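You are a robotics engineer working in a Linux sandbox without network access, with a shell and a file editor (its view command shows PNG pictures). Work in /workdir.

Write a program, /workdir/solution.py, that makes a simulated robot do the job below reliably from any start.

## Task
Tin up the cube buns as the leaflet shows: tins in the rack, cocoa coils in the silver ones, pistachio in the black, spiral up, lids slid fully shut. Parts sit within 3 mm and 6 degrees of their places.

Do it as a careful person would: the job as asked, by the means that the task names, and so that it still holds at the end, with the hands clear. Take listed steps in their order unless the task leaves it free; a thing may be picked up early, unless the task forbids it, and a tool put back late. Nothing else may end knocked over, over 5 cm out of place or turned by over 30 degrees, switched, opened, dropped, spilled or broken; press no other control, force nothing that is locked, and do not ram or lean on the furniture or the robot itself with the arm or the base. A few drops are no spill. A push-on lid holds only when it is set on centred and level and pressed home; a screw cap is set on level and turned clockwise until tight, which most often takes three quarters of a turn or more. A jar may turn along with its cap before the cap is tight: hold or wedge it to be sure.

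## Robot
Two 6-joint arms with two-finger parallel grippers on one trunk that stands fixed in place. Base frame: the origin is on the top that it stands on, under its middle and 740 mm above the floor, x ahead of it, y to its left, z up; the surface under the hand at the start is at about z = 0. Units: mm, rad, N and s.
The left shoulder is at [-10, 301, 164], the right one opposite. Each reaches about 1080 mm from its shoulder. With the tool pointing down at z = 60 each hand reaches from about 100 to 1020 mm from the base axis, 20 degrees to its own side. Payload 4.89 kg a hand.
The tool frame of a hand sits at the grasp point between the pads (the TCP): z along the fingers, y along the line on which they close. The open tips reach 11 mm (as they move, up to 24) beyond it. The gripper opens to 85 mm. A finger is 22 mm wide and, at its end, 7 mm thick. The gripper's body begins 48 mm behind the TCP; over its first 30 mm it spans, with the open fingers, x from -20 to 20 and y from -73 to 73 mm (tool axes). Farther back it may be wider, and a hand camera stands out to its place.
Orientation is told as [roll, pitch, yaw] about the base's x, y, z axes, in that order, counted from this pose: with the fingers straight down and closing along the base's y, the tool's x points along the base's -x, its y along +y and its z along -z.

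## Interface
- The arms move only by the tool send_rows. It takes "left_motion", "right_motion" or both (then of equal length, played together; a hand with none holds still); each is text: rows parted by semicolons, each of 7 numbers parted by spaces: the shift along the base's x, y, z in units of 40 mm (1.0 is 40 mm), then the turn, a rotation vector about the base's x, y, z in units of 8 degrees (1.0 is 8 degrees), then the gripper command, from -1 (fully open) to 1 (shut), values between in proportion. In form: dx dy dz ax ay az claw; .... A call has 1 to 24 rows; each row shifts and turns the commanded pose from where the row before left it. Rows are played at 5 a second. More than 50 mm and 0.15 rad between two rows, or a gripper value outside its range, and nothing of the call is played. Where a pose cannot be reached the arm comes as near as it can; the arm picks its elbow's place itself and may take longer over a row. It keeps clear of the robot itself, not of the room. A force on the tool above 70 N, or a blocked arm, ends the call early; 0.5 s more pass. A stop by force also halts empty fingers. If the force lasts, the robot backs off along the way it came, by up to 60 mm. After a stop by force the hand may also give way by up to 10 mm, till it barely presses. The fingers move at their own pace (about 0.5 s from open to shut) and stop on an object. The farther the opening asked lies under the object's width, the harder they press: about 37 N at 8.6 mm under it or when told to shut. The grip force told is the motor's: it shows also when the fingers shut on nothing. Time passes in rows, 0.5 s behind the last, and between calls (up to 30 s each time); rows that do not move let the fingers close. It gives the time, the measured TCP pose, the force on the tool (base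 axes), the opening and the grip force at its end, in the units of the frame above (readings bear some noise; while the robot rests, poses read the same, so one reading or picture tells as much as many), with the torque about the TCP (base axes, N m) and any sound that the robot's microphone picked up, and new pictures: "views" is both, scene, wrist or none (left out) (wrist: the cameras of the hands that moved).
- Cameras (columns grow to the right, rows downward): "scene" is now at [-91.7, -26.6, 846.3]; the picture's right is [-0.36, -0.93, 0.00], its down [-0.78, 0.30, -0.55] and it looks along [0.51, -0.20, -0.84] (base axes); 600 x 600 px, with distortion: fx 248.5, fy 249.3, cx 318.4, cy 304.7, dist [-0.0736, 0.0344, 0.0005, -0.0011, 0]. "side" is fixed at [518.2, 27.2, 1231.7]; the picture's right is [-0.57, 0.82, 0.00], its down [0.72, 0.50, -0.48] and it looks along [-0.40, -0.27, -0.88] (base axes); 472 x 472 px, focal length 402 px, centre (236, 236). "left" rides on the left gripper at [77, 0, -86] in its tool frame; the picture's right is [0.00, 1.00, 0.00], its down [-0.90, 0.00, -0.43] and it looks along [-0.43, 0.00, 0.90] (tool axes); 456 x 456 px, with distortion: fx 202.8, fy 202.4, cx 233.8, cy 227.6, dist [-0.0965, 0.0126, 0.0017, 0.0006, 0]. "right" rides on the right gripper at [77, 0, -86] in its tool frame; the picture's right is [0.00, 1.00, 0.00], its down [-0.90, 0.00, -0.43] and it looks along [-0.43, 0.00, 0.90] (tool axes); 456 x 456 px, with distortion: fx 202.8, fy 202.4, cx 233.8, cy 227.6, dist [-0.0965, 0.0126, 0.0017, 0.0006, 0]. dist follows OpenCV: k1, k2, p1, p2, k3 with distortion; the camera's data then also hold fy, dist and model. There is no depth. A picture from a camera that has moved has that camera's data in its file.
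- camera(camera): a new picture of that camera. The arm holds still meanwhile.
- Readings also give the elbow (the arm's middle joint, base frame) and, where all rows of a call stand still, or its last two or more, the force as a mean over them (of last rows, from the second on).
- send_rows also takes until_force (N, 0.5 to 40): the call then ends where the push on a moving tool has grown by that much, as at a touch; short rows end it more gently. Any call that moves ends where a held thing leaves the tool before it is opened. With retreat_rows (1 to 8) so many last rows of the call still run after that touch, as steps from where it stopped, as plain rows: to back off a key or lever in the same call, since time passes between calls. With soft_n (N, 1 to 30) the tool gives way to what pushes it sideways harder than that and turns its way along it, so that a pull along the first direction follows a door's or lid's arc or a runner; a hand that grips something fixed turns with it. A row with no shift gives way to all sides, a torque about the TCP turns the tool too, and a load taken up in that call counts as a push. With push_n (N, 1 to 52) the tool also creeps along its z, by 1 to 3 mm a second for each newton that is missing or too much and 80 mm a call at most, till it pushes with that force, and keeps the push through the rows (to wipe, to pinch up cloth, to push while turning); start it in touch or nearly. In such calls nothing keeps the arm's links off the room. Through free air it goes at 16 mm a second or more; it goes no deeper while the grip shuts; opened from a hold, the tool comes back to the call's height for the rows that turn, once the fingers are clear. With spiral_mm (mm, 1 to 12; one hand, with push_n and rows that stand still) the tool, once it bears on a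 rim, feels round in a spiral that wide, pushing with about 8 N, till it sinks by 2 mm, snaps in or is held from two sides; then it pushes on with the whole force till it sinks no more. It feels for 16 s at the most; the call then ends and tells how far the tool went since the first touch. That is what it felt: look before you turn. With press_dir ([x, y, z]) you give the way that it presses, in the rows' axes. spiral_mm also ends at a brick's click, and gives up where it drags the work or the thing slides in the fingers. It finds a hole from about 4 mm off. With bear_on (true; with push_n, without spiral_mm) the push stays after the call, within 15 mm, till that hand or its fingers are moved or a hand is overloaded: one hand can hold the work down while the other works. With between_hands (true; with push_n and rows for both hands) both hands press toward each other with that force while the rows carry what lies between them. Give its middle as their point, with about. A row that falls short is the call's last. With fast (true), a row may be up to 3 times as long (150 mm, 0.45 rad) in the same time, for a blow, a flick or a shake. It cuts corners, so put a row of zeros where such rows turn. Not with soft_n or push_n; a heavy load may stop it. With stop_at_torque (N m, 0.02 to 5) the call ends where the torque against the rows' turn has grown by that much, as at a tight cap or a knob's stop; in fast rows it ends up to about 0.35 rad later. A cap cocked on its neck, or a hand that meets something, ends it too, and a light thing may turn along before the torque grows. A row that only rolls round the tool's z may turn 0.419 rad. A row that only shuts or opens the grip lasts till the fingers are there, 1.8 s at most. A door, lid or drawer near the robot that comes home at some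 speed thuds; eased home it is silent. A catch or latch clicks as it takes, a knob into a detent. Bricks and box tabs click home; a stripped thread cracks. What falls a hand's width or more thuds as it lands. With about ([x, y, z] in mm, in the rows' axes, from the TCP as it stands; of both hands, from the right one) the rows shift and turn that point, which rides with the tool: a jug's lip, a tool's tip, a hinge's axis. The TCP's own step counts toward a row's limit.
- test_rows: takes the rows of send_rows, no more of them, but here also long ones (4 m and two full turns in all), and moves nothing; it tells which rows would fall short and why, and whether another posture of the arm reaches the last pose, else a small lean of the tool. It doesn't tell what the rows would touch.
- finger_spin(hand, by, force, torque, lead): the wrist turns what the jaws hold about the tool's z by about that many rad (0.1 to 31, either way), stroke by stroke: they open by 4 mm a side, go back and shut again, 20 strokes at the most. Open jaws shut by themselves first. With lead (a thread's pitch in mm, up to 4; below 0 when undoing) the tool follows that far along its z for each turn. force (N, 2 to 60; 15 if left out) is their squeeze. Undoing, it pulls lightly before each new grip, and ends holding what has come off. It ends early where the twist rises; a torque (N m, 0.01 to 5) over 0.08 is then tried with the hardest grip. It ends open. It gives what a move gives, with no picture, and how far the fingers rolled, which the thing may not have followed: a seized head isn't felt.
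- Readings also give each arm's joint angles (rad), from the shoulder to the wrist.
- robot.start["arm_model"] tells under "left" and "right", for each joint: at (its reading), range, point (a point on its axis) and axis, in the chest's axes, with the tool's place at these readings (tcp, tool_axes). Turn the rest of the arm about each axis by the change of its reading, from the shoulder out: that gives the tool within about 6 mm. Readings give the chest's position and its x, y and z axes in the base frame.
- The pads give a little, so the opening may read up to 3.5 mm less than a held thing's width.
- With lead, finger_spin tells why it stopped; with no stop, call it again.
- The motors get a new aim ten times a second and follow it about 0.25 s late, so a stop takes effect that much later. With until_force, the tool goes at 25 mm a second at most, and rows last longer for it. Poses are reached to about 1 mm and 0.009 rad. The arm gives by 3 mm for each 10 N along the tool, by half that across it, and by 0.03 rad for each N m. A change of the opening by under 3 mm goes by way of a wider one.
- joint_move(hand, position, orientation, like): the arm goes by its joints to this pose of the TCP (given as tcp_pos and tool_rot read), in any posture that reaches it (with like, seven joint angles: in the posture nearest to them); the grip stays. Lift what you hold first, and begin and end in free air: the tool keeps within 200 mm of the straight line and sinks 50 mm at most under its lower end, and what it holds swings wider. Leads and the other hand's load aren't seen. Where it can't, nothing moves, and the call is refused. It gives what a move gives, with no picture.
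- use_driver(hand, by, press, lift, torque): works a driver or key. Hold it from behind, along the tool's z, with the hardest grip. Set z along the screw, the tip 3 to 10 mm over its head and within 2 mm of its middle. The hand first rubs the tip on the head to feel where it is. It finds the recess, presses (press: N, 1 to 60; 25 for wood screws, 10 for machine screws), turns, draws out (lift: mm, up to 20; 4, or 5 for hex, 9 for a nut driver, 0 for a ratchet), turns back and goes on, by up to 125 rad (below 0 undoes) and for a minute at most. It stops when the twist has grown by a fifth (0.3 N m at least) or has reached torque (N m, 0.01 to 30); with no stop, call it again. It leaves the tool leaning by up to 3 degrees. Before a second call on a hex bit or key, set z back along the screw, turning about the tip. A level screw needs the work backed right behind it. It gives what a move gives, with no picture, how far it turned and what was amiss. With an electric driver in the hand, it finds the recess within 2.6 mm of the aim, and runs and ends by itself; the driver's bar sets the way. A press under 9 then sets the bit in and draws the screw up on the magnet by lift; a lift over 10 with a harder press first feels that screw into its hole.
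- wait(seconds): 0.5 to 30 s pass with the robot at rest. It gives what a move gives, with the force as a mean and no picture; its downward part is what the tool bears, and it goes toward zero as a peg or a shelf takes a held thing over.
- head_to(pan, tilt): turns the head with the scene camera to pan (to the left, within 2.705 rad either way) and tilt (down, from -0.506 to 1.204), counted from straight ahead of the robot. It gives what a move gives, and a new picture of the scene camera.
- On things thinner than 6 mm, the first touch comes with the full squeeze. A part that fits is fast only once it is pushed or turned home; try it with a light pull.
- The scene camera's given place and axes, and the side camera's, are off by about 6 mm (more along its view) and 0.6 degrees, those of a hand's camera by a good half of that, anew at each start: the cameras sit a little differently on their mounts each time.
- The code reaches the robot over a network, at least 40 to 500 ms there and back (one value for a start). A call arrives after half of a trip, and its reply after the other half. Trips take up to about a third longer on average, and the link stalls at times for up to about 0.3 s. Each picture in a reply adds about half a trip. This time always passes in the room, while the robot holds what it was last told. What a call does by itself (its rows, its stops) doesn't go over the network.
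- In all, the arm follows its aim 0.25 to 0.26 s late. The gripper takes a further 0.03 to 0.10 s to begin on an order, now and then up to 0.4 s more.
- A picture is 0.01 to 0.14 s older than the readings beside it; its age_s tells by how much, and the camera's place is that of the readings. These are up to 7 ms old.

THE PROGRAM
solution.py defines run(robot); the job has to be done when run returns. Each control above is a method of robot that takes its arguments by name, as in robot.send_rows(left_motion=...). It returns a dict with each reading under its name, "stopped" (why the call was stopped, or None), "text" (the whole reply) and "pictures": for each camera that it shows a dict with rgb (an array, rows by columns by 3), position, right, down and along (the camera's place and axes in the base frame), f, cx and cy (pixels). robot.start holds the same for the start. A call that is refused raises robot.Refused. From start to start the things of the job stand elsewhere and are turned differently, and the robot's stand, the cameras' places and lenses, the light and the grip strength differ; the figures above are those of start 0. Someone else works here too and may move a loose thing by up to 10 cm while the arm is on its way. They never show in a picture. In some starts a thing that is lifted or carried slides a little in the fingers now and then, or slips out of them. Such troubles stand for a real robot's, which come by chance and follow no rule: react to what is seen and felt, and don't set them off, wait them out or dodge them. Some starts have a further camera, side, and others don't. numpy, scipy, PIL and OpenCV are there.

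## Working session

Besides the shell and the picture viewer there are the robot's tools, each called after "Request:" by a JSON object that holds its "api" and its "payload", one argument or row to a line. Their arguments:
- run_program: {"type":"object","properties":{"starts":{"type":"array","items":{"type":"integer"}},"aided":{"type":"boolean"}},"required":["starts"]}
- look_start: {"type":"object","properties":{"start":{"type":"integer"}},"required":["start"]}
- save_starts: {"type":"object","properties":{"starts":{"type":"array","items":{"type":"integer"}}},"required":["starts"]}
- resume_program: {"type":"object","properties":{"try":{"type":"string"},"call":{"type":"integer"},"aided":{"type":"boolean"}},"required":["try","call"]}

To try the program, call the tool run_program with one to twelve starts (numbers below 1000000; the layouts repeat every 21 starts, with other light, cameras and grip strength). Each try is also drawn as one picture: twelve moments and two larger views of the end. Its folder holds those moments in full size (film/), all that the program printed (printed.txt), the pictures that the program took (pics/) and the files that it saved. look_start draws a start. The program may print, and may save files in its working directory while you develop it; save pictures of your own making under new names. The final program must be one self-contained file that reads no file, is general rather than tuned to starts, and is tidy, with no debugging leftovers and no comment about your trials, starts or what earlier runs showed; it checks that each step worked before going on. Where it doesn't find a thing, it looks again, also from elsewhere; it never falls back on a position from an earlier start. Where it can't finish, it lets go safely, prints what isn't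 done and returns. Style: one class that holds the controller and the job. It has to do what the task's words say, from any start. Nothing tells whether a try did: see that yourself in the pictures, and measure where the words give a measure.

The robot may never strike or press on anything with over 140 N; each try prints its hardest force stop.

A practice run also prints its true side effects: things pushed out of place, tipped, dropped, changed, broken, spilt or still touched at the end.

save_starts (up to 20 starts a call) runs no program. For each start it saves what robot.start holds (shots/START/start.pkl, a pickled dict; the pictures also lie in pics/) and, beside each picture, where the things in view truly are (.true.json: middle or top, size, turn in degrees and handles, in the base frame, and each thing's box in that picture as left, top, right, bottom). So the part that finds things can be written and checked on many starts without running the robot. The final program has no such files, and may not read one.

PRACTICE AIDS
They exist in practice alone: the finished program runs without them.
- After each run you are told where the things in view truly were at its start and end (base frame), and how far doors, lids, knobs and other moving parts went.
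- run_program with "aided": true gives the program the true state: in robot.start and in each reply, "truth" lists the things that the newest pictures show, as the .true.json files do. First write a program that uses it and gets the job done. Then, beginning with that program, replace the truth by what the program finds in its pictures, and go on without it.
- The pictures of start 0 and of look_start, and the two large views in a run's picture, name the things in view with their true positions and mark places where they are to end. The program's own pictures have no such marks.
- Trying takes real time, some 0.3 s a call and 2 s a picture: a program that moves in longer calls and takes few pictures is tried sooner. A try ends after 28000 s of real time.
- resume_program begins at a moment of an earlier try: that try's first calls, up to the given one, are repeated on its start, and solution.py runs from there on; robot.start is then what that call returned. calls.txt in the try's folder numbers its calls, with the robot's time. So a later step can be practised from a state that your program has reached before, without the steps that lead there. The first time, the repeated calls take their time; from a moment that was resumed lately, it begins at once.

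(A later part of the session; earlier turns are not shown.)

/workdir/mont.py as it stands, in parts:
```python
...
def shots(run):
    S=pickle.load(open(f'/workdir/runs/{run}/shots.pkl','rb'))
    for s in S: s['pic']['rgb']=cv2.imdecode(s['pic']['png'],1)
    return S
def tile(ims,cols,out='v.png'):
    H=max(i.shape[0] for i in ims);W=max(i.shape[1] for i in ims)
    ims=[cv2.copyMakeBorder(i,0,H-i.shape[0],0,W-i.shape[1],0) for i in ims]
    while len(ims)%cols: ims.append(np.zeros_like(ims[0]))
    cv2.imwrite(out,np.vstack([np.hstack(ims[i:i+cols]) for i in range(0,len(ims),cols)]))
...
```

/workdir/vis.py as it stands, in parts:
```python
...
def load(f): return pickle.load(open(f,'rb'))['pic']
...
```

```bash
cd /workdir; cat aided.py; cat mont.py; cat vis.py; cat dims.py
```

```text
import sys; sys.path.insert(0,'/workdir')
from job import *
import pickle, json, traceback
NAME={'tin':'cube tin','coil':'dough coil','lid':'sliding lid','rack':'tin rack','leaflet':'leaflet','board':'pastry board'}
def tpose(t,kind):
    z={'tin':28,'coil':13.7,'lid':12.7,'rack':15,'leaflet':133,'board':4}[kind]
    P=at(*t['centre'][:2],t['centre'][2]-z,t['yaw'])
    if abs(P[2,3])<1: P[2,3]=0
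    return P@at(y=-96.5) if kind=='leaflet' else P
class Dev(Job):
    shots=[]; seen={}
    def log(s,*a): print(f"{s.read['time']:.0f}",*a,file=s.f,flush=True)
    def look(s,h,tag):
        r=s.robot.camera(camera=h); p=dict(r['pictures'][h]); p['png']=cv2.imencode('.png',p.pop('rgb'))[1]
        s.shots.append(dict(tag=tag,hand=h,pic=p,read={k:v for k,v in r.items() if k not in('pictures','text')},
            things=[(t.kind,t.pose.copy(),getattr(t,'slot',None),getattr(t,'sort',None)) for t in s.things],plan=pickle.loads(pickle.dumps(getattr(s,'plan',None)))))
        s.truth=r['truth']
        for t in r['truth']: s.seen[t['name']]=t
    def near(s,kind,p):
        c=[t for t in s.truth if NAME[kind] in t['name']]
        return min(c,key=lambda t:np.linalg.norm(np.array(t['centre'][:2])-p[:2,3])) if c else None
    def sight(s,h,part):
        for i in range(4):
            s.look(h,'hover '+part.kind); t=s.near(part.kind,part.pose); P=tpose(t,part.kind)
            d=np.linalg.norm(P[:2,3]-part.pose[:2,3]); 
            if part.kind=='coil': P[:3,:3]=part.pose[:3,:3]
            part.pose=P
            if d<2: break
            s.log('MOVED',part.kind,d,t); s.robot.wait(seconds=1)
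    def sight_held(s,plan):
        s.look(plan.hand,'held '+plan.part.kind); T=s.tool(plan.hand)
        t=s.near(plan.part.kind,T@plan.held); P=tpose(t,plan.part.kind)
        d=(inverse(T)@P)[:3,3]-plan.held[:3,3]
        s.log('   held',d.round(1),'tilt',t['tilt'],'yaw',round(wrap(t['yaw']-split(T@plan.held)[1]),1),'w',s.width(plan.hand))
        if abs(d[0])>1.2 or abs(d[2])>1.2: plan.held=at(d[0],0,d[2])@plan.held
        s.update()
        if plan.part.kind=='coil' and plan.slot==0: plan.held=at(x=3)@plan.held
    def update(s):
        t=s.near('rack',s.rack.pose)
        if t: s.rack.pose=tpose(t,'rack')
        for tin in s.parts('tin'):
            if tin.slot is not None:
                t=s.near('tin',tin.pose)
                if t and np.linalg.norm(np.array(t['centre'][:2])-(s.rack.pose@SLOTS[tin.slot])[:2,3])<5:
                    tin.pose=at(*t['centre'][:2],3,split(s.rack.pose)[1]+wrap(t['yaw']-split(s.rack.pose)[1],180))
    def work(s):
        for h in HANDS: s.go(h,[at_height(s.aim[h],350)])
        r0=[t for t in s.robot.start['truth'] if t['name']=='tin rack'][0]
        for n in range(21):
            T=json.load(open(f'/workdir/shots/{n}/pics/000_scene.true.json'))['things']
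            if T[0]['centre']==r0['centre'] and T[0]['yaw']==r0['yaw']: break
        s.rack=Record(kind='rack',pose=tpose(r0,'rack')); s.things.append(s.rack)
        for kind in('tin','coil','lid'):
            for i,t in enumerate(t for t in T if NAME[kind] in t['name']):
                s.things.append(Record(kind=kind,pose=tpose(t,kind),slot=None,sort=None if kind=='lid' else i%2))
            assert i==3
        for h in HANDS:
            s.use(h); sd=SIDE[h]; s.active=h
            for x,y,yaw in [(270,720,30),(450,600,0),(450,380,0),(450,130,0),(430,-120,0),(330,-330,0),(210,-130,0),(210,110,0)]:
                why=s.follow(h,s.route(h,at(x,y*sd,310,yaw*sd)@DOWN,310))
                if why: s.log(h,x,y,why)
                s.look(h,'survey')
            for x,y,yaw in [(-90,40,90),(90,40,90),(60,9,0),(-60,9,180),(0,-10,40),(0,-10,140)]:
                path=s.route(h,s.rack.pose@at(x,y,140,yaw)@DOWN,140)
                if s.reachable(h,path):
                    why=s.follow(h,path)
                    if why: s.log(h,x,y,why)
                    s.look(h,'rack')
        for kind in('leaflet','board'): s.things.append(Record(kind=kind,pose=tpose(s.seen[NAME[kind]],kind)))
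        s.safe_x=min(apply(s.things[-2].pose,np.array([[-210,0,0],[210,0,0]]))[:,0].min()-30,440)
        for kind in('tin','coil','lid'):
            for attempt in range(9):
                if all(s.filling(kind,k) for k in range(4)): break
                s.plan=plan=s.choose(kind)
                if not plan:
                    print('NO PLAN',kind); s.log('NO PLAN')
                    if kind=='tin': return
                    break
                s.log('PLAN',kind,plan.part.pose[:3,3],plan.slot,plan.hand,'lean',plan.grip.lean,'w',plan.grip.width,'cost',round(plan.cost))
                try:
                    s.pick(plan); getattr(s,'place_'+kind)(plan)
                except Moved: print('moved',kind); continue
                except Stopped as e:
                    print('STOP',kind,str(e)[:60]); s.log('STOP',e,s.read.get(plan.hand+'_tcp_pos'),[v for k,v in s.read.items() if 'out of reach' in k]); h=plan.hand
                    s.look(h,'stop'); s.follow(h,[at_height(s.aim[h],200)],gap=OPEN); s.read=s.robot.wait(seconds=1); s.look(h,'stop')
                    t=s.near(kind,s.tool(h)); s.log('NOW',t)
                    if t['tilt']>30:
                        plan.part.slot=9; plan.part.pose=tpose(t,kind)
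                        for dx,dy in((0,0),(70,80),(70,-80),(-30,0)):
                            s.follow(h,s.route(h,at(t['centre'][0]+dx,t['centre'][1]+dy,170)@DOWN,170)); s.look(h,'tumbled')
                    else: plan.part.pose=tpose(t,kind)
                    continue
                plan.part.slot=plan.slot; h=plan.hand
                s.follow(h,[at_height(s.aim[h],135)],gap=OPEN); s.look(h,'after '+kind); s.update()
                t=s.near(kind,plan.part.pose); ref=s.rack.pose@SLOTS[plan.slot] if kind=='tin' else s.filling('tin',plan.slot).pose
                s.log('RESULT',kind,(inverse(ref)@tpose(t,kind))[:3,3].round(1),t['tilt'],t['yaw'],'rack',s.rack.pose[:2,3])
                if kind=='coil' and plan.grip.lean==0:
                    for rep in range(3):
                        plan.part.pose=tpose(s.near(kind,plan.part.pose),kind); tin=s.filling('tin',plan.slot)
                        if np.linalg.norm(plan.part.pose[:2,3]-tin.pose[:2,3])<1.9: break
                        try: s.nudge(h,plan.part,tin)
                        except Stopped as e: s.log('STOP nudge',e)
                        s.follow(h,[at_height(s.aim[h],135)],gap=OPEN); s.look(h,'nudged coil'); s.update()
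                        s.log('NUDGED',(inverse(tin.pose)@tpose(s.near(kind,plan.part.pose),kind))[:3,3].round(1))
                if kind!='tin':
                    up=s.aim[h].copy(); up[:2,3]+=ref[:2,3]-apply(up,np.array([60,0,-86]))[:2]
                    if s.reachable(h,[up]): s.follow(h,[up]); s.look(h,'over '+kind)
def run(robot):
    d=Dev(robot); d.f=open('log.txt','w')
    try: d.work()
    finally: pickle.dump(d.shots,open('shots.pkl','wb'))
import sys,pickle,cv2,numpy as np
def shots(run):
    S=pickle.load(open(f'/workdir/runs/{run}/shots.pkl','rb'))
    for s in S: s['pic']['rgb']=cv2.imdecode(s['pic']['png'],1)
    return S
def tile(ims,cols,out='v.png'):
    H=max(i.shape[0] for i in ims);W=max(i.shape[1] for i in ims)
    ims=[cv2.copyMakeBorder(i,0,H-i.shape[0],0,W-i.shape[1],0) for i in ims]
    while len(ims)%cols: ims.append(np.zeros_like(ims[0]))
    cv2.imwrite(out,np.vstack([np.hstack(ims[i:i+cols]) for i in range(0,len(ims),cols)]))
if __name__=='__main__':
    S=shots(sys.argv[1]); sc=float(sys.argv[2]); cols=int(sys.argv[3]); ims=[]
    idx=[]
    for a in sys.argv[4:]:
        if ':' in a: i,j=a.split(':'); idx+=range(int(i),min(int(j),len(S)))
        elif a.isdigit(): idx.append(int(a))
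        else: idx+=[i for i,s in enumerate(S) if a in s['tag']]
    for i in idx:
        im=cv2.resize(S[i]['pic']['rgb'][:370,:,::-1],None,fx=sc,fy=sc,interpolation=cv2.INTER_CUBIC)
        cv2.putText(im,f"{i} {S[i]['hand'][0]} {S[i]['tag']}",(3,14),0,0.5,(255,0,255)); ims.append(im)
    tile(ims,cols)
import numpy as np, cv2, pickle
from scipy.spatial.transform import Rotation as Rot
def load(f): return pickle.load(open(f,'rb'))['pic']
def axes(p):
    A=np.array([p['right'],p['down'],p['along']],float); u,_,v=np.linalg.svd(A); return u@v
def project(p,X,cal=None):
    C=(X-p['position'])@axes(p).T
    if cal is not None: C=(C-cal[:3])@Rot.from_rotvec(cal[3:]).as_matrix()
    z=np.maximum(C[...,2],1e-3); x=C[...,0]/z; y=C[...,1]/z
    k1,k2,p1,p2,k3=p['dist']; r=x*x+y*y; g=1+r*(k1+r*(k2+r*k3))
    return np.stack([p['f']*(x*g+2*p1*x*y+p2*(r+2*x*x))+p['cx'],p['fy']*(y*g+p1*(r+2*y*y)+2*p2*x*y)+p['cy']],-1)
def rect(p,pose,z,xr,yr,res,cal=None):
    x,y,a=pose; a=np.radians(a)
    u,v=np.meshgrid(np.arange(xr[0],xr[1],res),np.arange(yr[1],yr[0],-res))
    X=np.stack([x+u*np.cos(a)-v*np.sin(a),y+u*np.sin(a)+v*np.cos(a),np.full(u.shape,z)],-1)
    q=project(p,X,cal).astype(np.float32)
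    return cv2.remap(p['rgb'],q[...,0],q[...,1],cv2.INTER_CUBIC)[:,:,::-1].copy()
def ticks(im,xr,yr,res,st=10):
    for x in range(int(np.ceil(xr[0]/st))*st,int(xr[1]),st):
        c=int(round((x-xr[0])/res)); cv2.line(im,(c,0),(c,10 if x%50 else 20),(255,0,0)); 
        if x%20==0: cv2.putText(im,str(x),(c-10,32),0,0.35,(255,0,0))
    for y in range(int(np.ceil(yr[0]/st))*st,int(yr[1]),st):
        c=int(round((yr[1]-y)/res)); cv2.line(im,(0,c),(10,c),(255,0,0)); cv2.putText(im,str(y),(12,c+4),0,0.35,(255,0,0))
    return im
from vis import *
from scipy.optimize import least_squares
import sys
def fingermask():
    m=np.zeros((456,456),np.uint8)
    poly=np.array([(0,335),(50,300),(100,292),(135,248),(172,248),(172,340),(290,340),(290,248),(330,248),(365,292),(415,300),(456,335),(456,456),(0,456)])
    cv2.fillPoly(m,[poly],1); return m
FM=fingermask()
def place(P,pose):
    a=np.radians(pose[2]);R=np.array([[np.cos(a),-np.sin(a),0],[np.sin(a),np.cos(a),0],[0,0,1]])
    return P@R.T+[pose[0],pose[1],0]
def rack(d):
    S=[]
    def add(a,b,n,tag,vis=None):
        a=np.array(a,float);b=np.array(b,float)
        for i in range(n): S.append((a+(b-a)*i/n,a+(b-a)*(i+1)/n,tag))
    L,W,z=d['L'],d['W'],d['zp']
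    add((-175,-W,z),(175,-W,z),14,'front'); add((-L,-42,z),(-L,-10,z),2,'end');add((L,-42,z),(L,-10,z),2,'end')
    for k in (-1.5,-.5,.5,1.5):
        cx=k*d['pitch'];cy=d['cy']
        for s in(-1,1):
            r,zr=d['rim'],d['zr']
            add((cx+s*r,cy-24,zr),(cx+s*r,cy+24,zr),2,'rim');add((cx-24,cy+s*r,zr),(cx+24,cy+s*r,zr),2,'rim')
            f=d['floor']
            add((cx+s*f,cy-22,z),(cx+s*f,cy+22,z),2,('floor',-s,0));add((cx-22,cy+s*f,z),(cx+22,cy+s*f,z),2,('floor',0,-s))
    return S
def profiles(p,img,A,B,cal,rng):
    t=np.linspace(0.05,0.95,8)[None,:,None]
    q=project(p,A[:,None]*(1-t)+B[:,None]*t,cal)
    d=q[:,-1]-q[:,0]; n=np.stack([-d[:,1],d[:,0]],-1); n/=np.linalg.norm(n,axis=1)[:,None]+1e-9
    off=np.arange(-rng,rng+.01,0.25)
    s=(q[:,:,None,:]+n[:,None,None,:]*off[None,None,:,None]).astype(np.float32)
    sh=s.shape[:3]
    v=cv2.remap(img,s[...,0].reshape(-1,sh[2]),s[...,1].reshape(-1,sh[2]),cv2.INTER_LINEAR).reshape(*sh,3).mean(1)
    g=np.linalg.norm(np.gradient(v,axis=1),axis=2)*4
    qi=np.clip(q.round().astype(int),0,455)
    ok=(q.min((1,2))>4)&(q.max((1,2))<451)&~FM[qi[...,1],qi[...,0]].any(1)
    return q.mean(1),n,off,g,ok
def solve(pics,model,d0,free,pose,cal,freecal=True,freepose=True,sched=(4,3,2,1.5,1.2,1,1,1),intr=False,fixcal=None):
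    imgs=[cv2.GaussianBlur(p['rgb'].astype(np.float32),(0,0),0.6) for p in pics]
    x=np.r_[pose,cal,[d0[k] for k in free],0,0,0,0]
    def mod(p,x):
        if not intr: return p
        q=dict(p);q['f']=p['f']+x[-4];q['fy']=p['fy']+x[-4];q['cx']=p['cx']+x[-3];q['cy']=p['cy']+x[-2];q['dist']=p['dist']+np.array([x[-1],0,0,0,0]);return q
    def geom(x):
        d=dict(d0);d.update(zip(free,x[9:]));S=model(d)
        return place(np.array([s[0] for s in S]),x[:3]),place(np.array([s[1] for s in S]),x[:3]),[s[2] for s in S],d
    x0=x.copy()
    for sig in sched:
        A,B,tags,d=geom(x);obs=[]
        for p,img in zip(pics,imgs):
            c,n,off,g,ok=profiles(mod(p,x),img,A,B,x[3:9],3*sig)
            for i,t in enumerate(tags):
                if isinstance(t,tuple):
                    nn=place(np.array([t[1],t[2],0.]),(0,0,x[2]));v=p['position']-A[i];v=v/v[2]
                    if t[0]=='floor' and not(0.0<v@nn<1.5): ok[i]=False
                    if t[0]=='out' and not(v@nn>0.1): ok[i]=False
            w=g**2*np.exp(-off**2/2/sig**2); m=(w*off).sum(1)/(w.sum(1)+1e-9)
            for _ in range(3):
                w=g**2*np.exp(-(off-m[:,None])**2/2/sig**2); m=(w*off).sum(1)/(w.sum(1)+1e-9)
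            st=np.sqrt(w.sum(1)/np.exp(-off**2/2/sig**2).sum())
            obs.append((c+n*m[:,None],n,ok*st/(st+8)))
        t=np.linspace(0.05,0.95,8)[None,:,None]
        def res(x):
            A,B,_,_=geom(x);X=A[:,None]*(1-t)+B[:,None]*t
            r=[((project(mod(p,x),X,x[3:9]).mean(1)-c)*n).sum(1)*w for p,(c,n,w) in zip(pics,obs)]
            pr=np.r_[[0.01 if freepose else 100]*3,np.array([.05,.05,.05,20,20,20])*(1 if freecal else 1e4),[0.02]*len(free),[0.02,0.02,0.02,1]]
            return np.r_[np.concatenate(r),(x-x0)*pr]
        o=least_squares(res,x,loss='cauchy',f_scale=sig*0.4,x_scale=np.r_[[1]*6,[.005]*3,[1]*len(free),1,1,1,.01],max_nfev=8);x=o.x
    A,B,tags,d=geom(x)
    r=o.fun[:-len(x)];r=r[r!=0]
    print('pose',x[:3].round(2),'cal',x[3:6].round(2),np.degrees(x[6:9]).round(2),{k:round(d[k],2) for k in free},'intr',x[-4:].round(3),'med',np.median(abs(r)).round(3),len(r))
    return x,d,A,B
def draw(p,A,B,cal,sc=3):
    im=cv2.resize(p['rgb'][:,:,::-1],None,fx=sc,fy=sc,interpolation=cv2.INTER_CUBIC)
    for a,b in zip(A,B):
        q=(project(p,np.array([a*.9+b*.1,a*.1+b*.9]),cal)+.5)*sc-.5
        if abs(q).max()<3000: cv2.line(im,tuple((q[0]*16).astype(int)),tuple((q[1]*16).astype(int)),(255,0,0),1,cv2.LINE_AA,4)
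    return im
if __name__=='__main__':
    R='/workdir/runs/007_start0/'
    pics=[load(R+f'rack{i}.pkl') for i in range(11)]
    d=dict(L=180,W=47,zp=3,pitch=90,cy=9,rim=32,zr=28.5,floor=29)
    x,d,A,B=solve(pics,rack,d,[],(260,-34,-89),np.zeros(6))
    x,d,A,B=solve(pics,rack,d,list(d),x[:3],x[3:9])
    x,d,A,B=solve(pics,rack,d,list(d),x[:3],x[3:9],sched=(1.5,1,1,1))
    solve(pics,rack,d,list(d),x[:3],x[3:9],sched=(1.5,1,1,1),intr=True)
    np.save('cal0.npy',x[3:9])
    cv2.imwrite('v.png',np.vstack([np.hstack([draw(pics[i],A,B,x[3:9],2)[:640] for i in ii]) for ii in((3,5),(1,10))]))
```

```bash
cd /workdir; python mont.py 014_start25 1 4 survey; ls runs/014_start25; python - <<'E'
import pickle
S=pickle.load(open('runs/014_start25/shots.pkl','rb'))
print(len(S)); print([s['tag'] for s in S])
print({k:(v if k!='png' else len(v)) for k,v in S[0]['pic'].items()})
print(S[0]['read'].keys())
for t in S[3]['read']['truth']: print(t)
E
```

```text
calls.txt
film
film.png
log.txt
pics
printed.txt
shots.pkl
solution.py
101
['survey', 'survey', 'survey', 'survey', 'survey', 'survey', 'survey', 'survey', 'rack', 'rack', 'rack', 'rack', 'rack', 'rack', 'survey', 'survey', 'survey', 'survey', 'survey', 'survey', 'survey', 'survey', 'rack', 'rack', 'rack', 'rack', 'rack', 'rack', 'hover tin', 'pre tin', 'lift tin', 'held tin', 'after tin', 'hover tin', 'pre tin', 'lift tin', 'held tin', 'after tin', 'hover tin', 'pre tin', 'lift tin', 'held tin', 'after tin', 'hover tin', 'pre tin', 'lift tin', 'held tin', 'after tin', 'hover coil', 'pre coil', 'lift coil', 'held coil', 'down coil', 'after coil', 'over coil', 'hover coil', 'pre coil', 'lift coil', 'held coil', 'down coil', 'after coil', 'nudged coil', 'over coil', 'hover coil', 'pre coil', 'lift coil', 'held coil', 'down coil',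 'after coil', 'over coil', 'hover coil', 'pre coil', 'lift coil', 'held coil', 'down coil', 'after coil', 'over coil', 'hover lid', 'pre lid', 'lift lid', 'held lid', 'after lid', 'over lid', 'hover lid', 'pre lid', 'lift lid', 'held lid', 'after lid', 'over lid', 'hover lid', 'pre lid', 'lift lid', 'held lid', 'after lid', 'over lid', 'hover lid', 'pre lid', 'lift lid', 'held lid', 'after lid', 'over lid']
{'position': array([203.4, 682.8, 397. ]), 'right': array([-0.4994,  0.8664, -0.0043]), 'down': array([0.783 , 0.4535, 0.4256]), 'along': array([ 0.3707,  0.2092, -0.9049]), 'f': 202.8, 'cx': 233.8, 'cy': 227.6, 'fy': 202.4, 'dist': array([-0.0965,  0.0126,  0.0017,  0.0006,  0.    ]), 'model': 'radial', 'age_s': 0.025, 'png': 298027}
dict_keys(['stopped', 'taken', 'truth'])
{'name': 'tin rack', 'centre': [252.0, -50.0, 15.0], 'size': [360.0, 94.0, 29.0], 'yaw': -90.0, 'tilt': 0, 'foot_top_z': [0.0, 29.0]}
{'name': 'cube tin', 'centre': [261.0, 196.0, 28.0], 'size': [64.0, 56.0, 56.0], 'yaw': -82.0, 'tilt': 0, 'foot_top_z': [0.0, 56.0]}
{'name': 'cocoa dough coil', 'centre': [349.0, -166.0, 22.0], 'size': [43.0, 43.0, 28.0], 'yaw': -68.0, 'tilt': 0, 'foot_top_z': [8.0, 36.0]}
{'name': 'sliding lid', 'centre': [70.0, -152.0, 13.0], 'size': [70.0, 63.0, 25.0], 'yaw': 158.0, 'tilt': 0, 'foot_top_z': [0.0, 25.0]}
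{'name': 'cube tin', 'centre': [170.0, 313.0, 28.0], 'size': [64.0, 56.0, 56.0], 'yaw': -105.0, 'tilt': 0, 'foot_top_z': [0.0, 56.0]}
{'name': 'pistachio dough coil', 'centre': [426.0, 65.0, 22.0], 'size': [43.0, 43.0, 27.0], 'yaw': -15.0, 'tilt': 0, 'foot_top_z': [8.0, 35.0]}
{'name': 'sliding lid', 'centre': [235.0, -362.0, 13.0], 'size': [70.0, 63.0, 25.0], 'yaw': -45.0, 'tilt': 0, 'foot_top_z': [0.0, 25.0]}
{'name': 'cube tin', 'centre': [306.0, 324.0, 28.0], 'size': [64.0, 56.0, 56.0], 'yaw': 3.0, 'tilt': 0, 'foot_top_z': [0.0, 56.0]}
{'name': 'cocoa dough coil', 'centre': [167.0, 222.0, 14.0], 'size': [43.0, 43.0, 28.0], 'yaw': -76.0, 'tilt': 0, 'foot_top_z': [0.0, 28.0]}
{'name': 'sliding lid', 'centre': [386.0, -530.0, 13.0], 'size': [70.0, 63.0, 25.0], 'yaw': 5.0, 'tilt': 0, 'foot_top_z': [0.0, 25.0]}
{'name': 'cube tin', 'centre': [427.0, 231.0, 28.0], 'size': [64.0, 56.0, 56.0], 'yaw': -78.0, 'tilt': 0, 'foot_top_z': [0.0, 56.0]}
{'name': 'pistachio dough coil', 'centre': [116.0, -22.0, 14.0], 'size': [43.0, 43.0, 27.0], 'yaw': -113.0, 'tilt': 0, 'foot_top_z': [0.0, 27.0]}
{'name': 'sliding lid', 'centre': [386.0, -270.0, 13.0], 'size': [70.0, 63.0, 25.0], 'yaw': 161.0, 'tilt': 0, 'foot_top_z': [0.0, 25.0]}
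{'name': 'pastry board', 'centre': [389.0, -37.0, 4.0], 'size': [300.0, 80.0, 8.0], 'yaw': -94.0, 'tilt': 0, 'foot_top_z': [0.0, 8.0]}
{'name': 'leaflet', 'centre': [620.0, -140.0, 133.0], 'size': [420.0, 193.0, 265.0], 'yaw': -89.0, 'tilt': 0, 'foot_top_z': [0.0, 265.0]}
```

View /workdir/v.png

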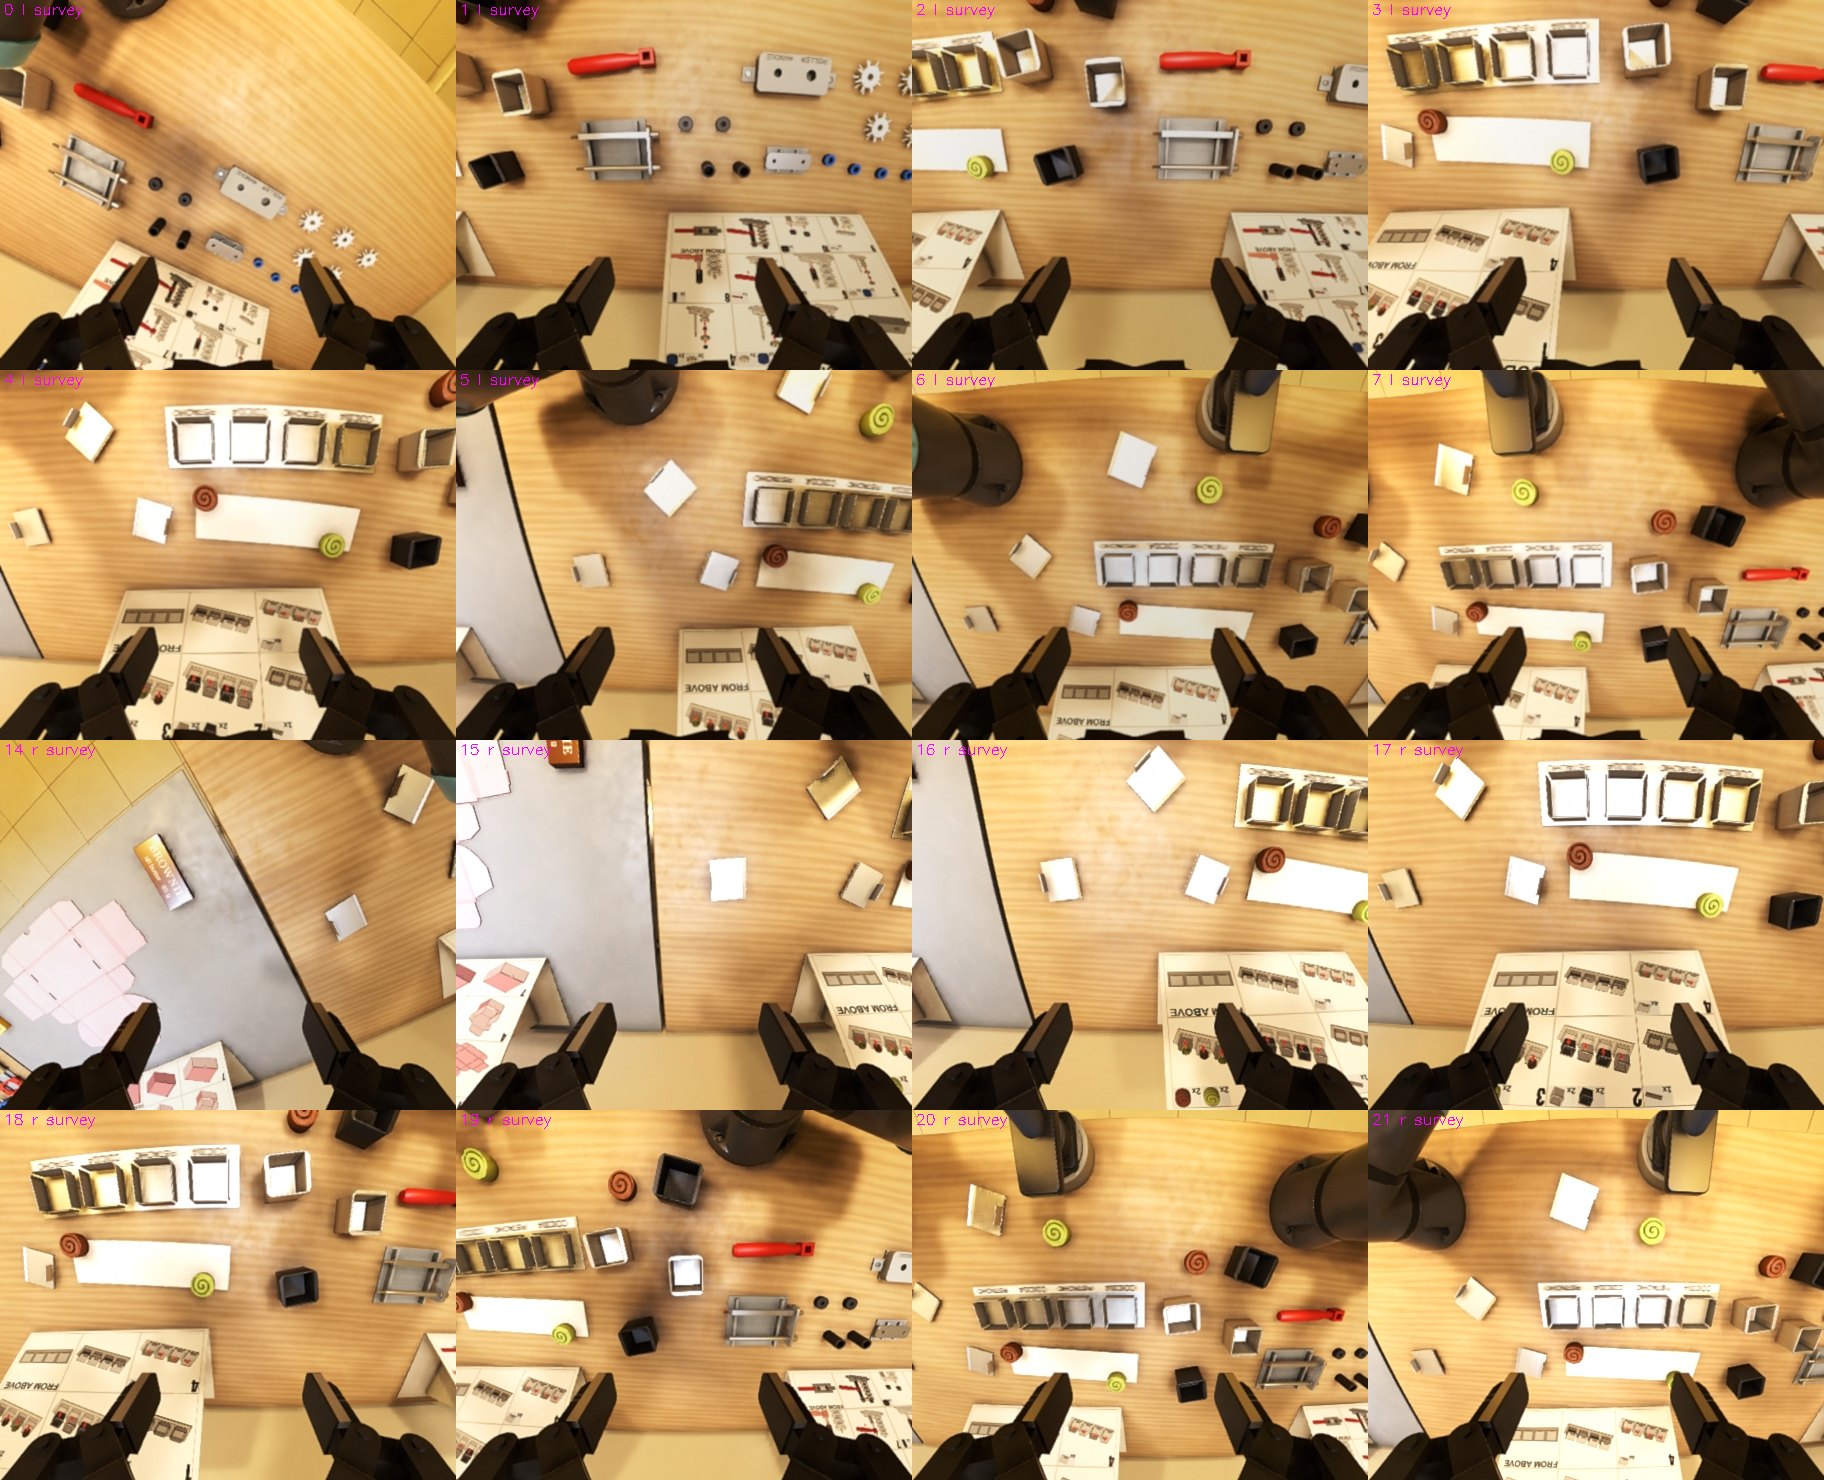

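View /workdir/start0/pics/000_scene.png

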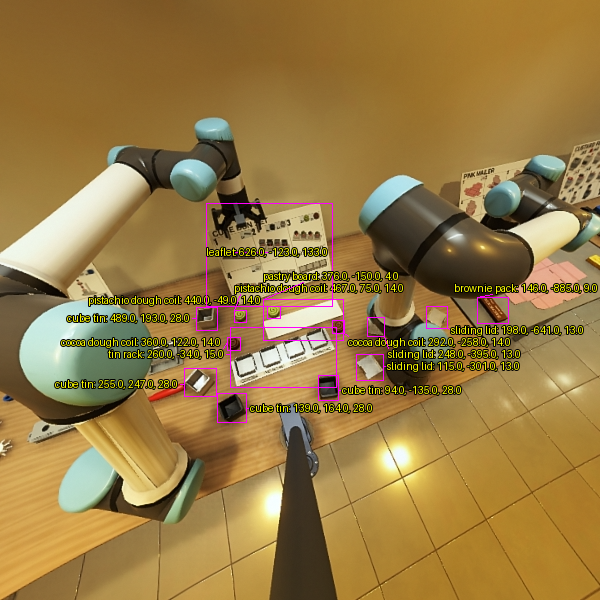

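```bash
cd /workdir; python mont.py 014_start25 1 4 28:38 48:55 61 77:83 99 100
```

```text
(no output)
```

View /workdir/v.png

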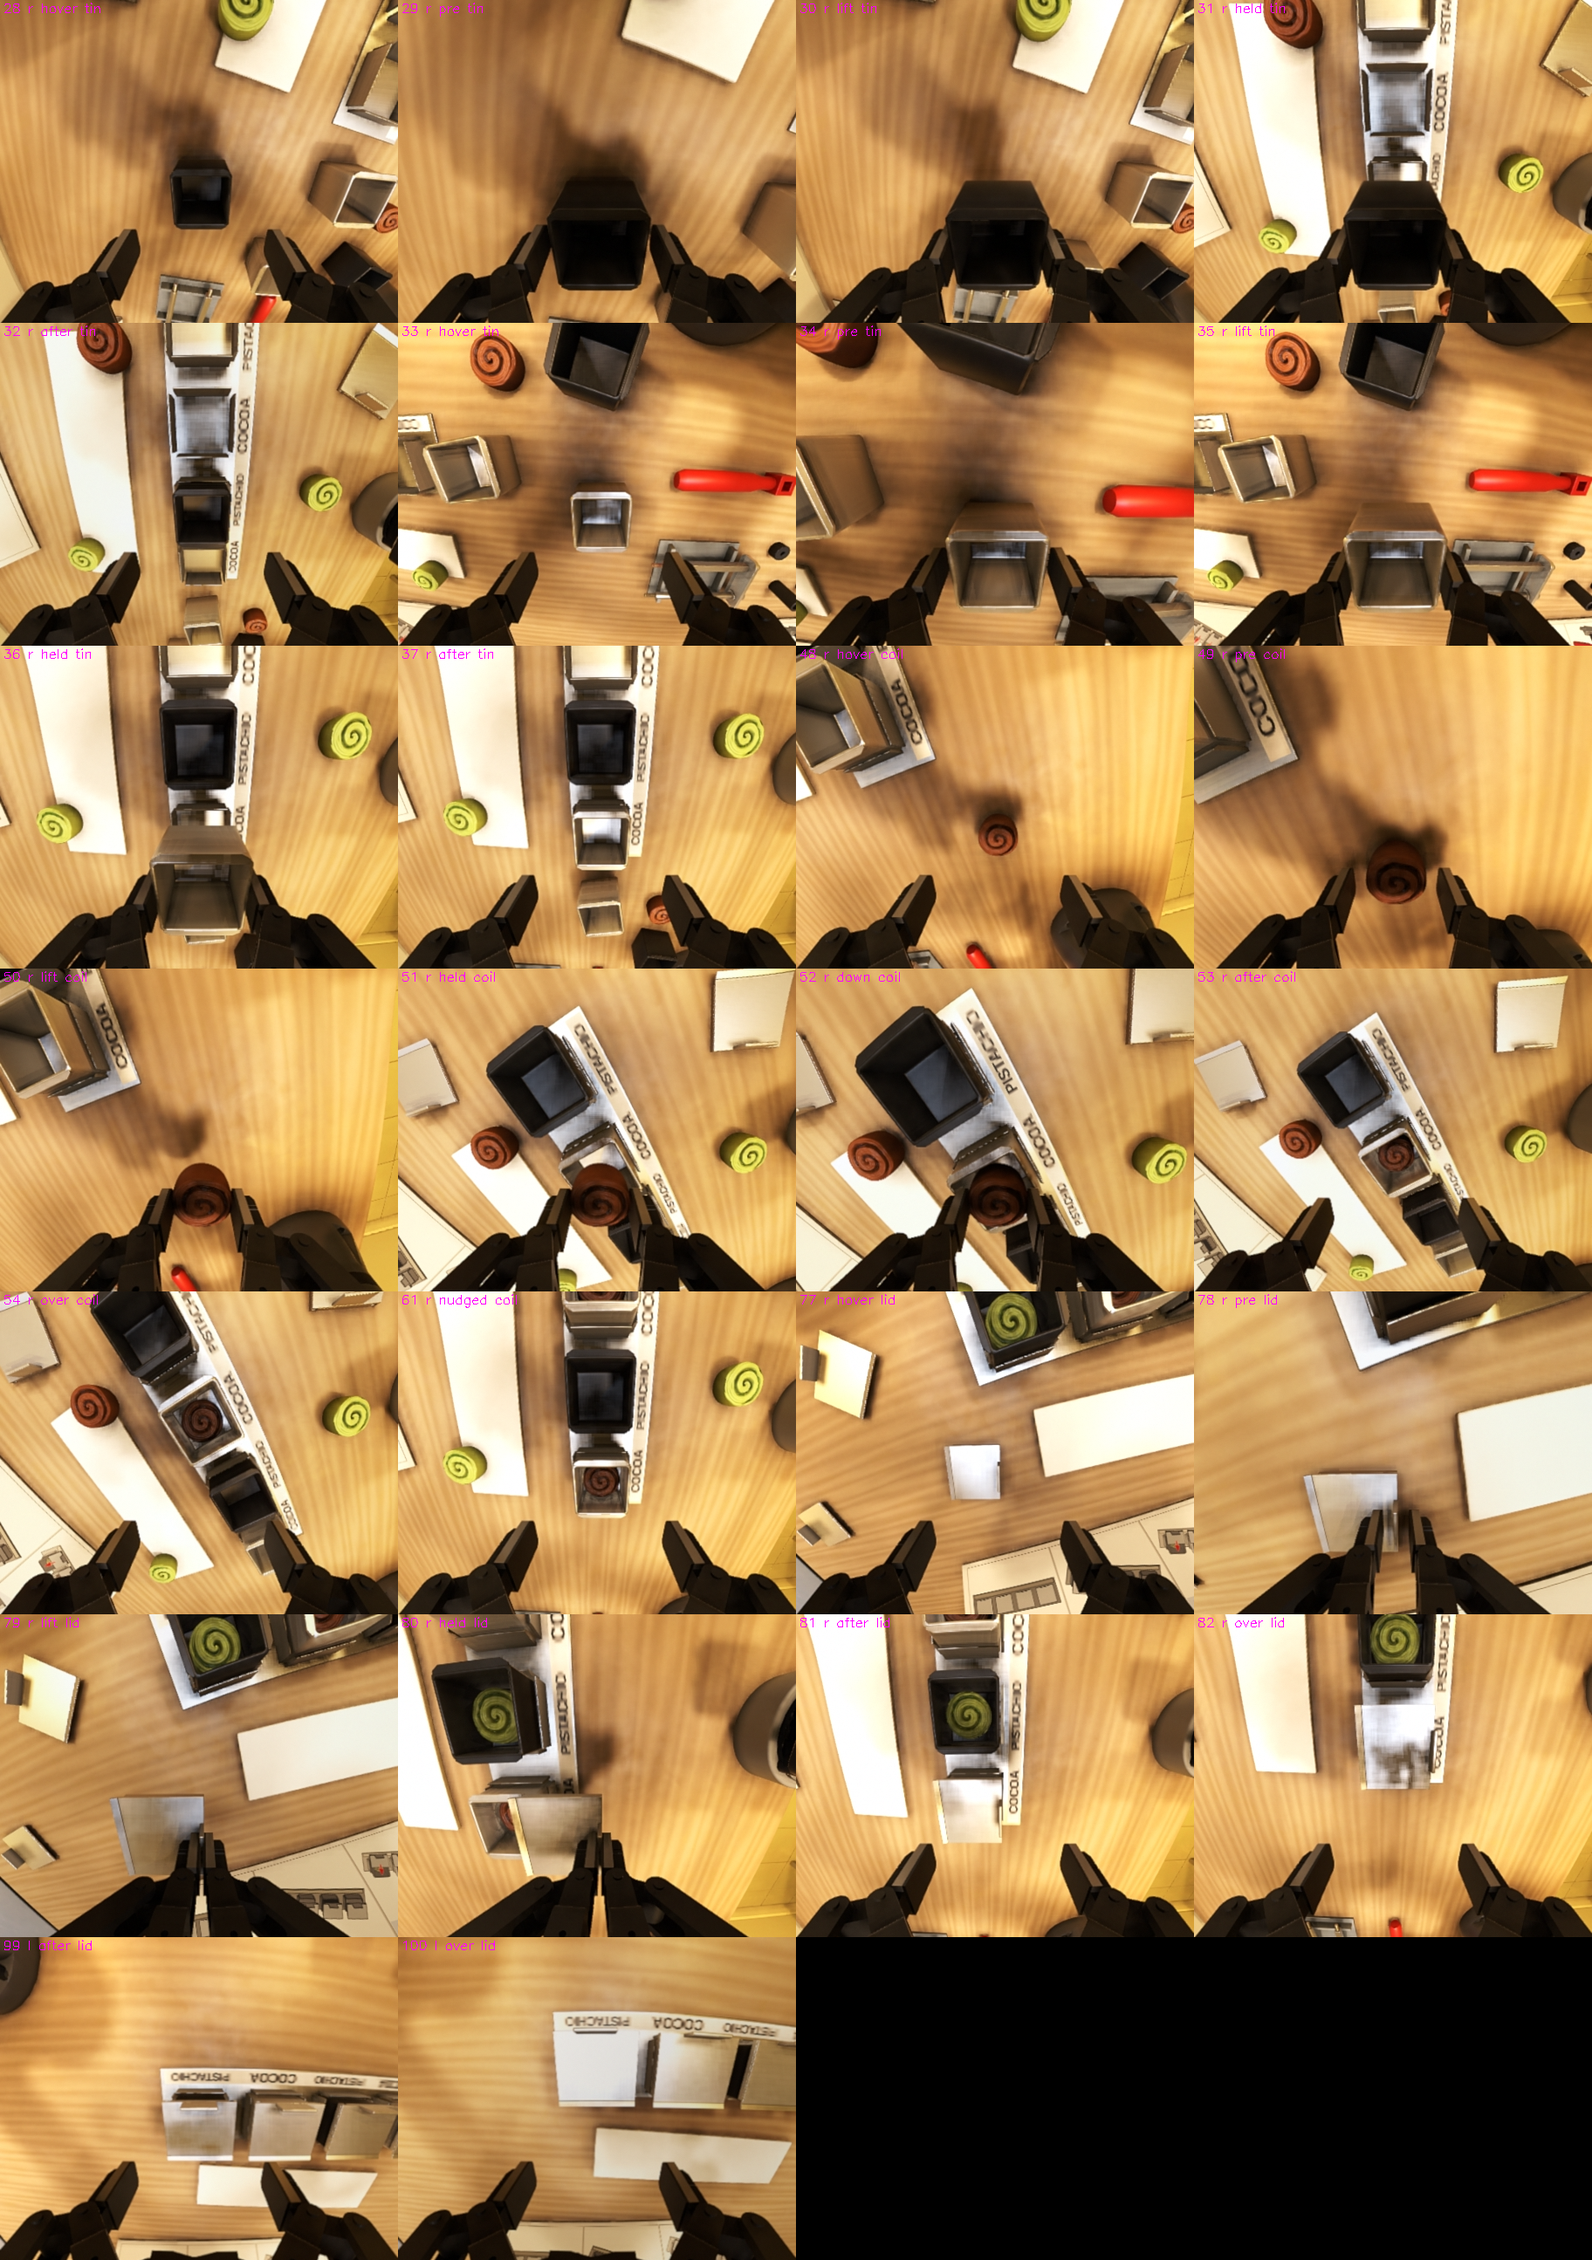

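```bash
cd /workdir; python - <<'E'
from mont import *
S=shots('014_start25')
ims=[]
def crop(i,x,y,r=75,sc=4,g=1):
    im=S[i]['pic']['rgb'][max(0,y-r):y+r,max(0,x-r):x+r,::-1]
    im=(255*(im/255.)**g).astype(np.uint8)
    ims.append(cv2.resize(im,(600,600),interpolation=cv2.INTER_CUBIC))
crop(35,230,265); crop(30,230,265,g=0.5); crop(33,100,170)
crop(33,110,50,45); crop(49,232,275,50,g=0.6); crop(79,185,255,65)
crop(79,50,95,60); crop(54,230,150,55,g=0.7); crop(100,230,130,100)
tile(ims,3)
E
```

```text
(no output)
```

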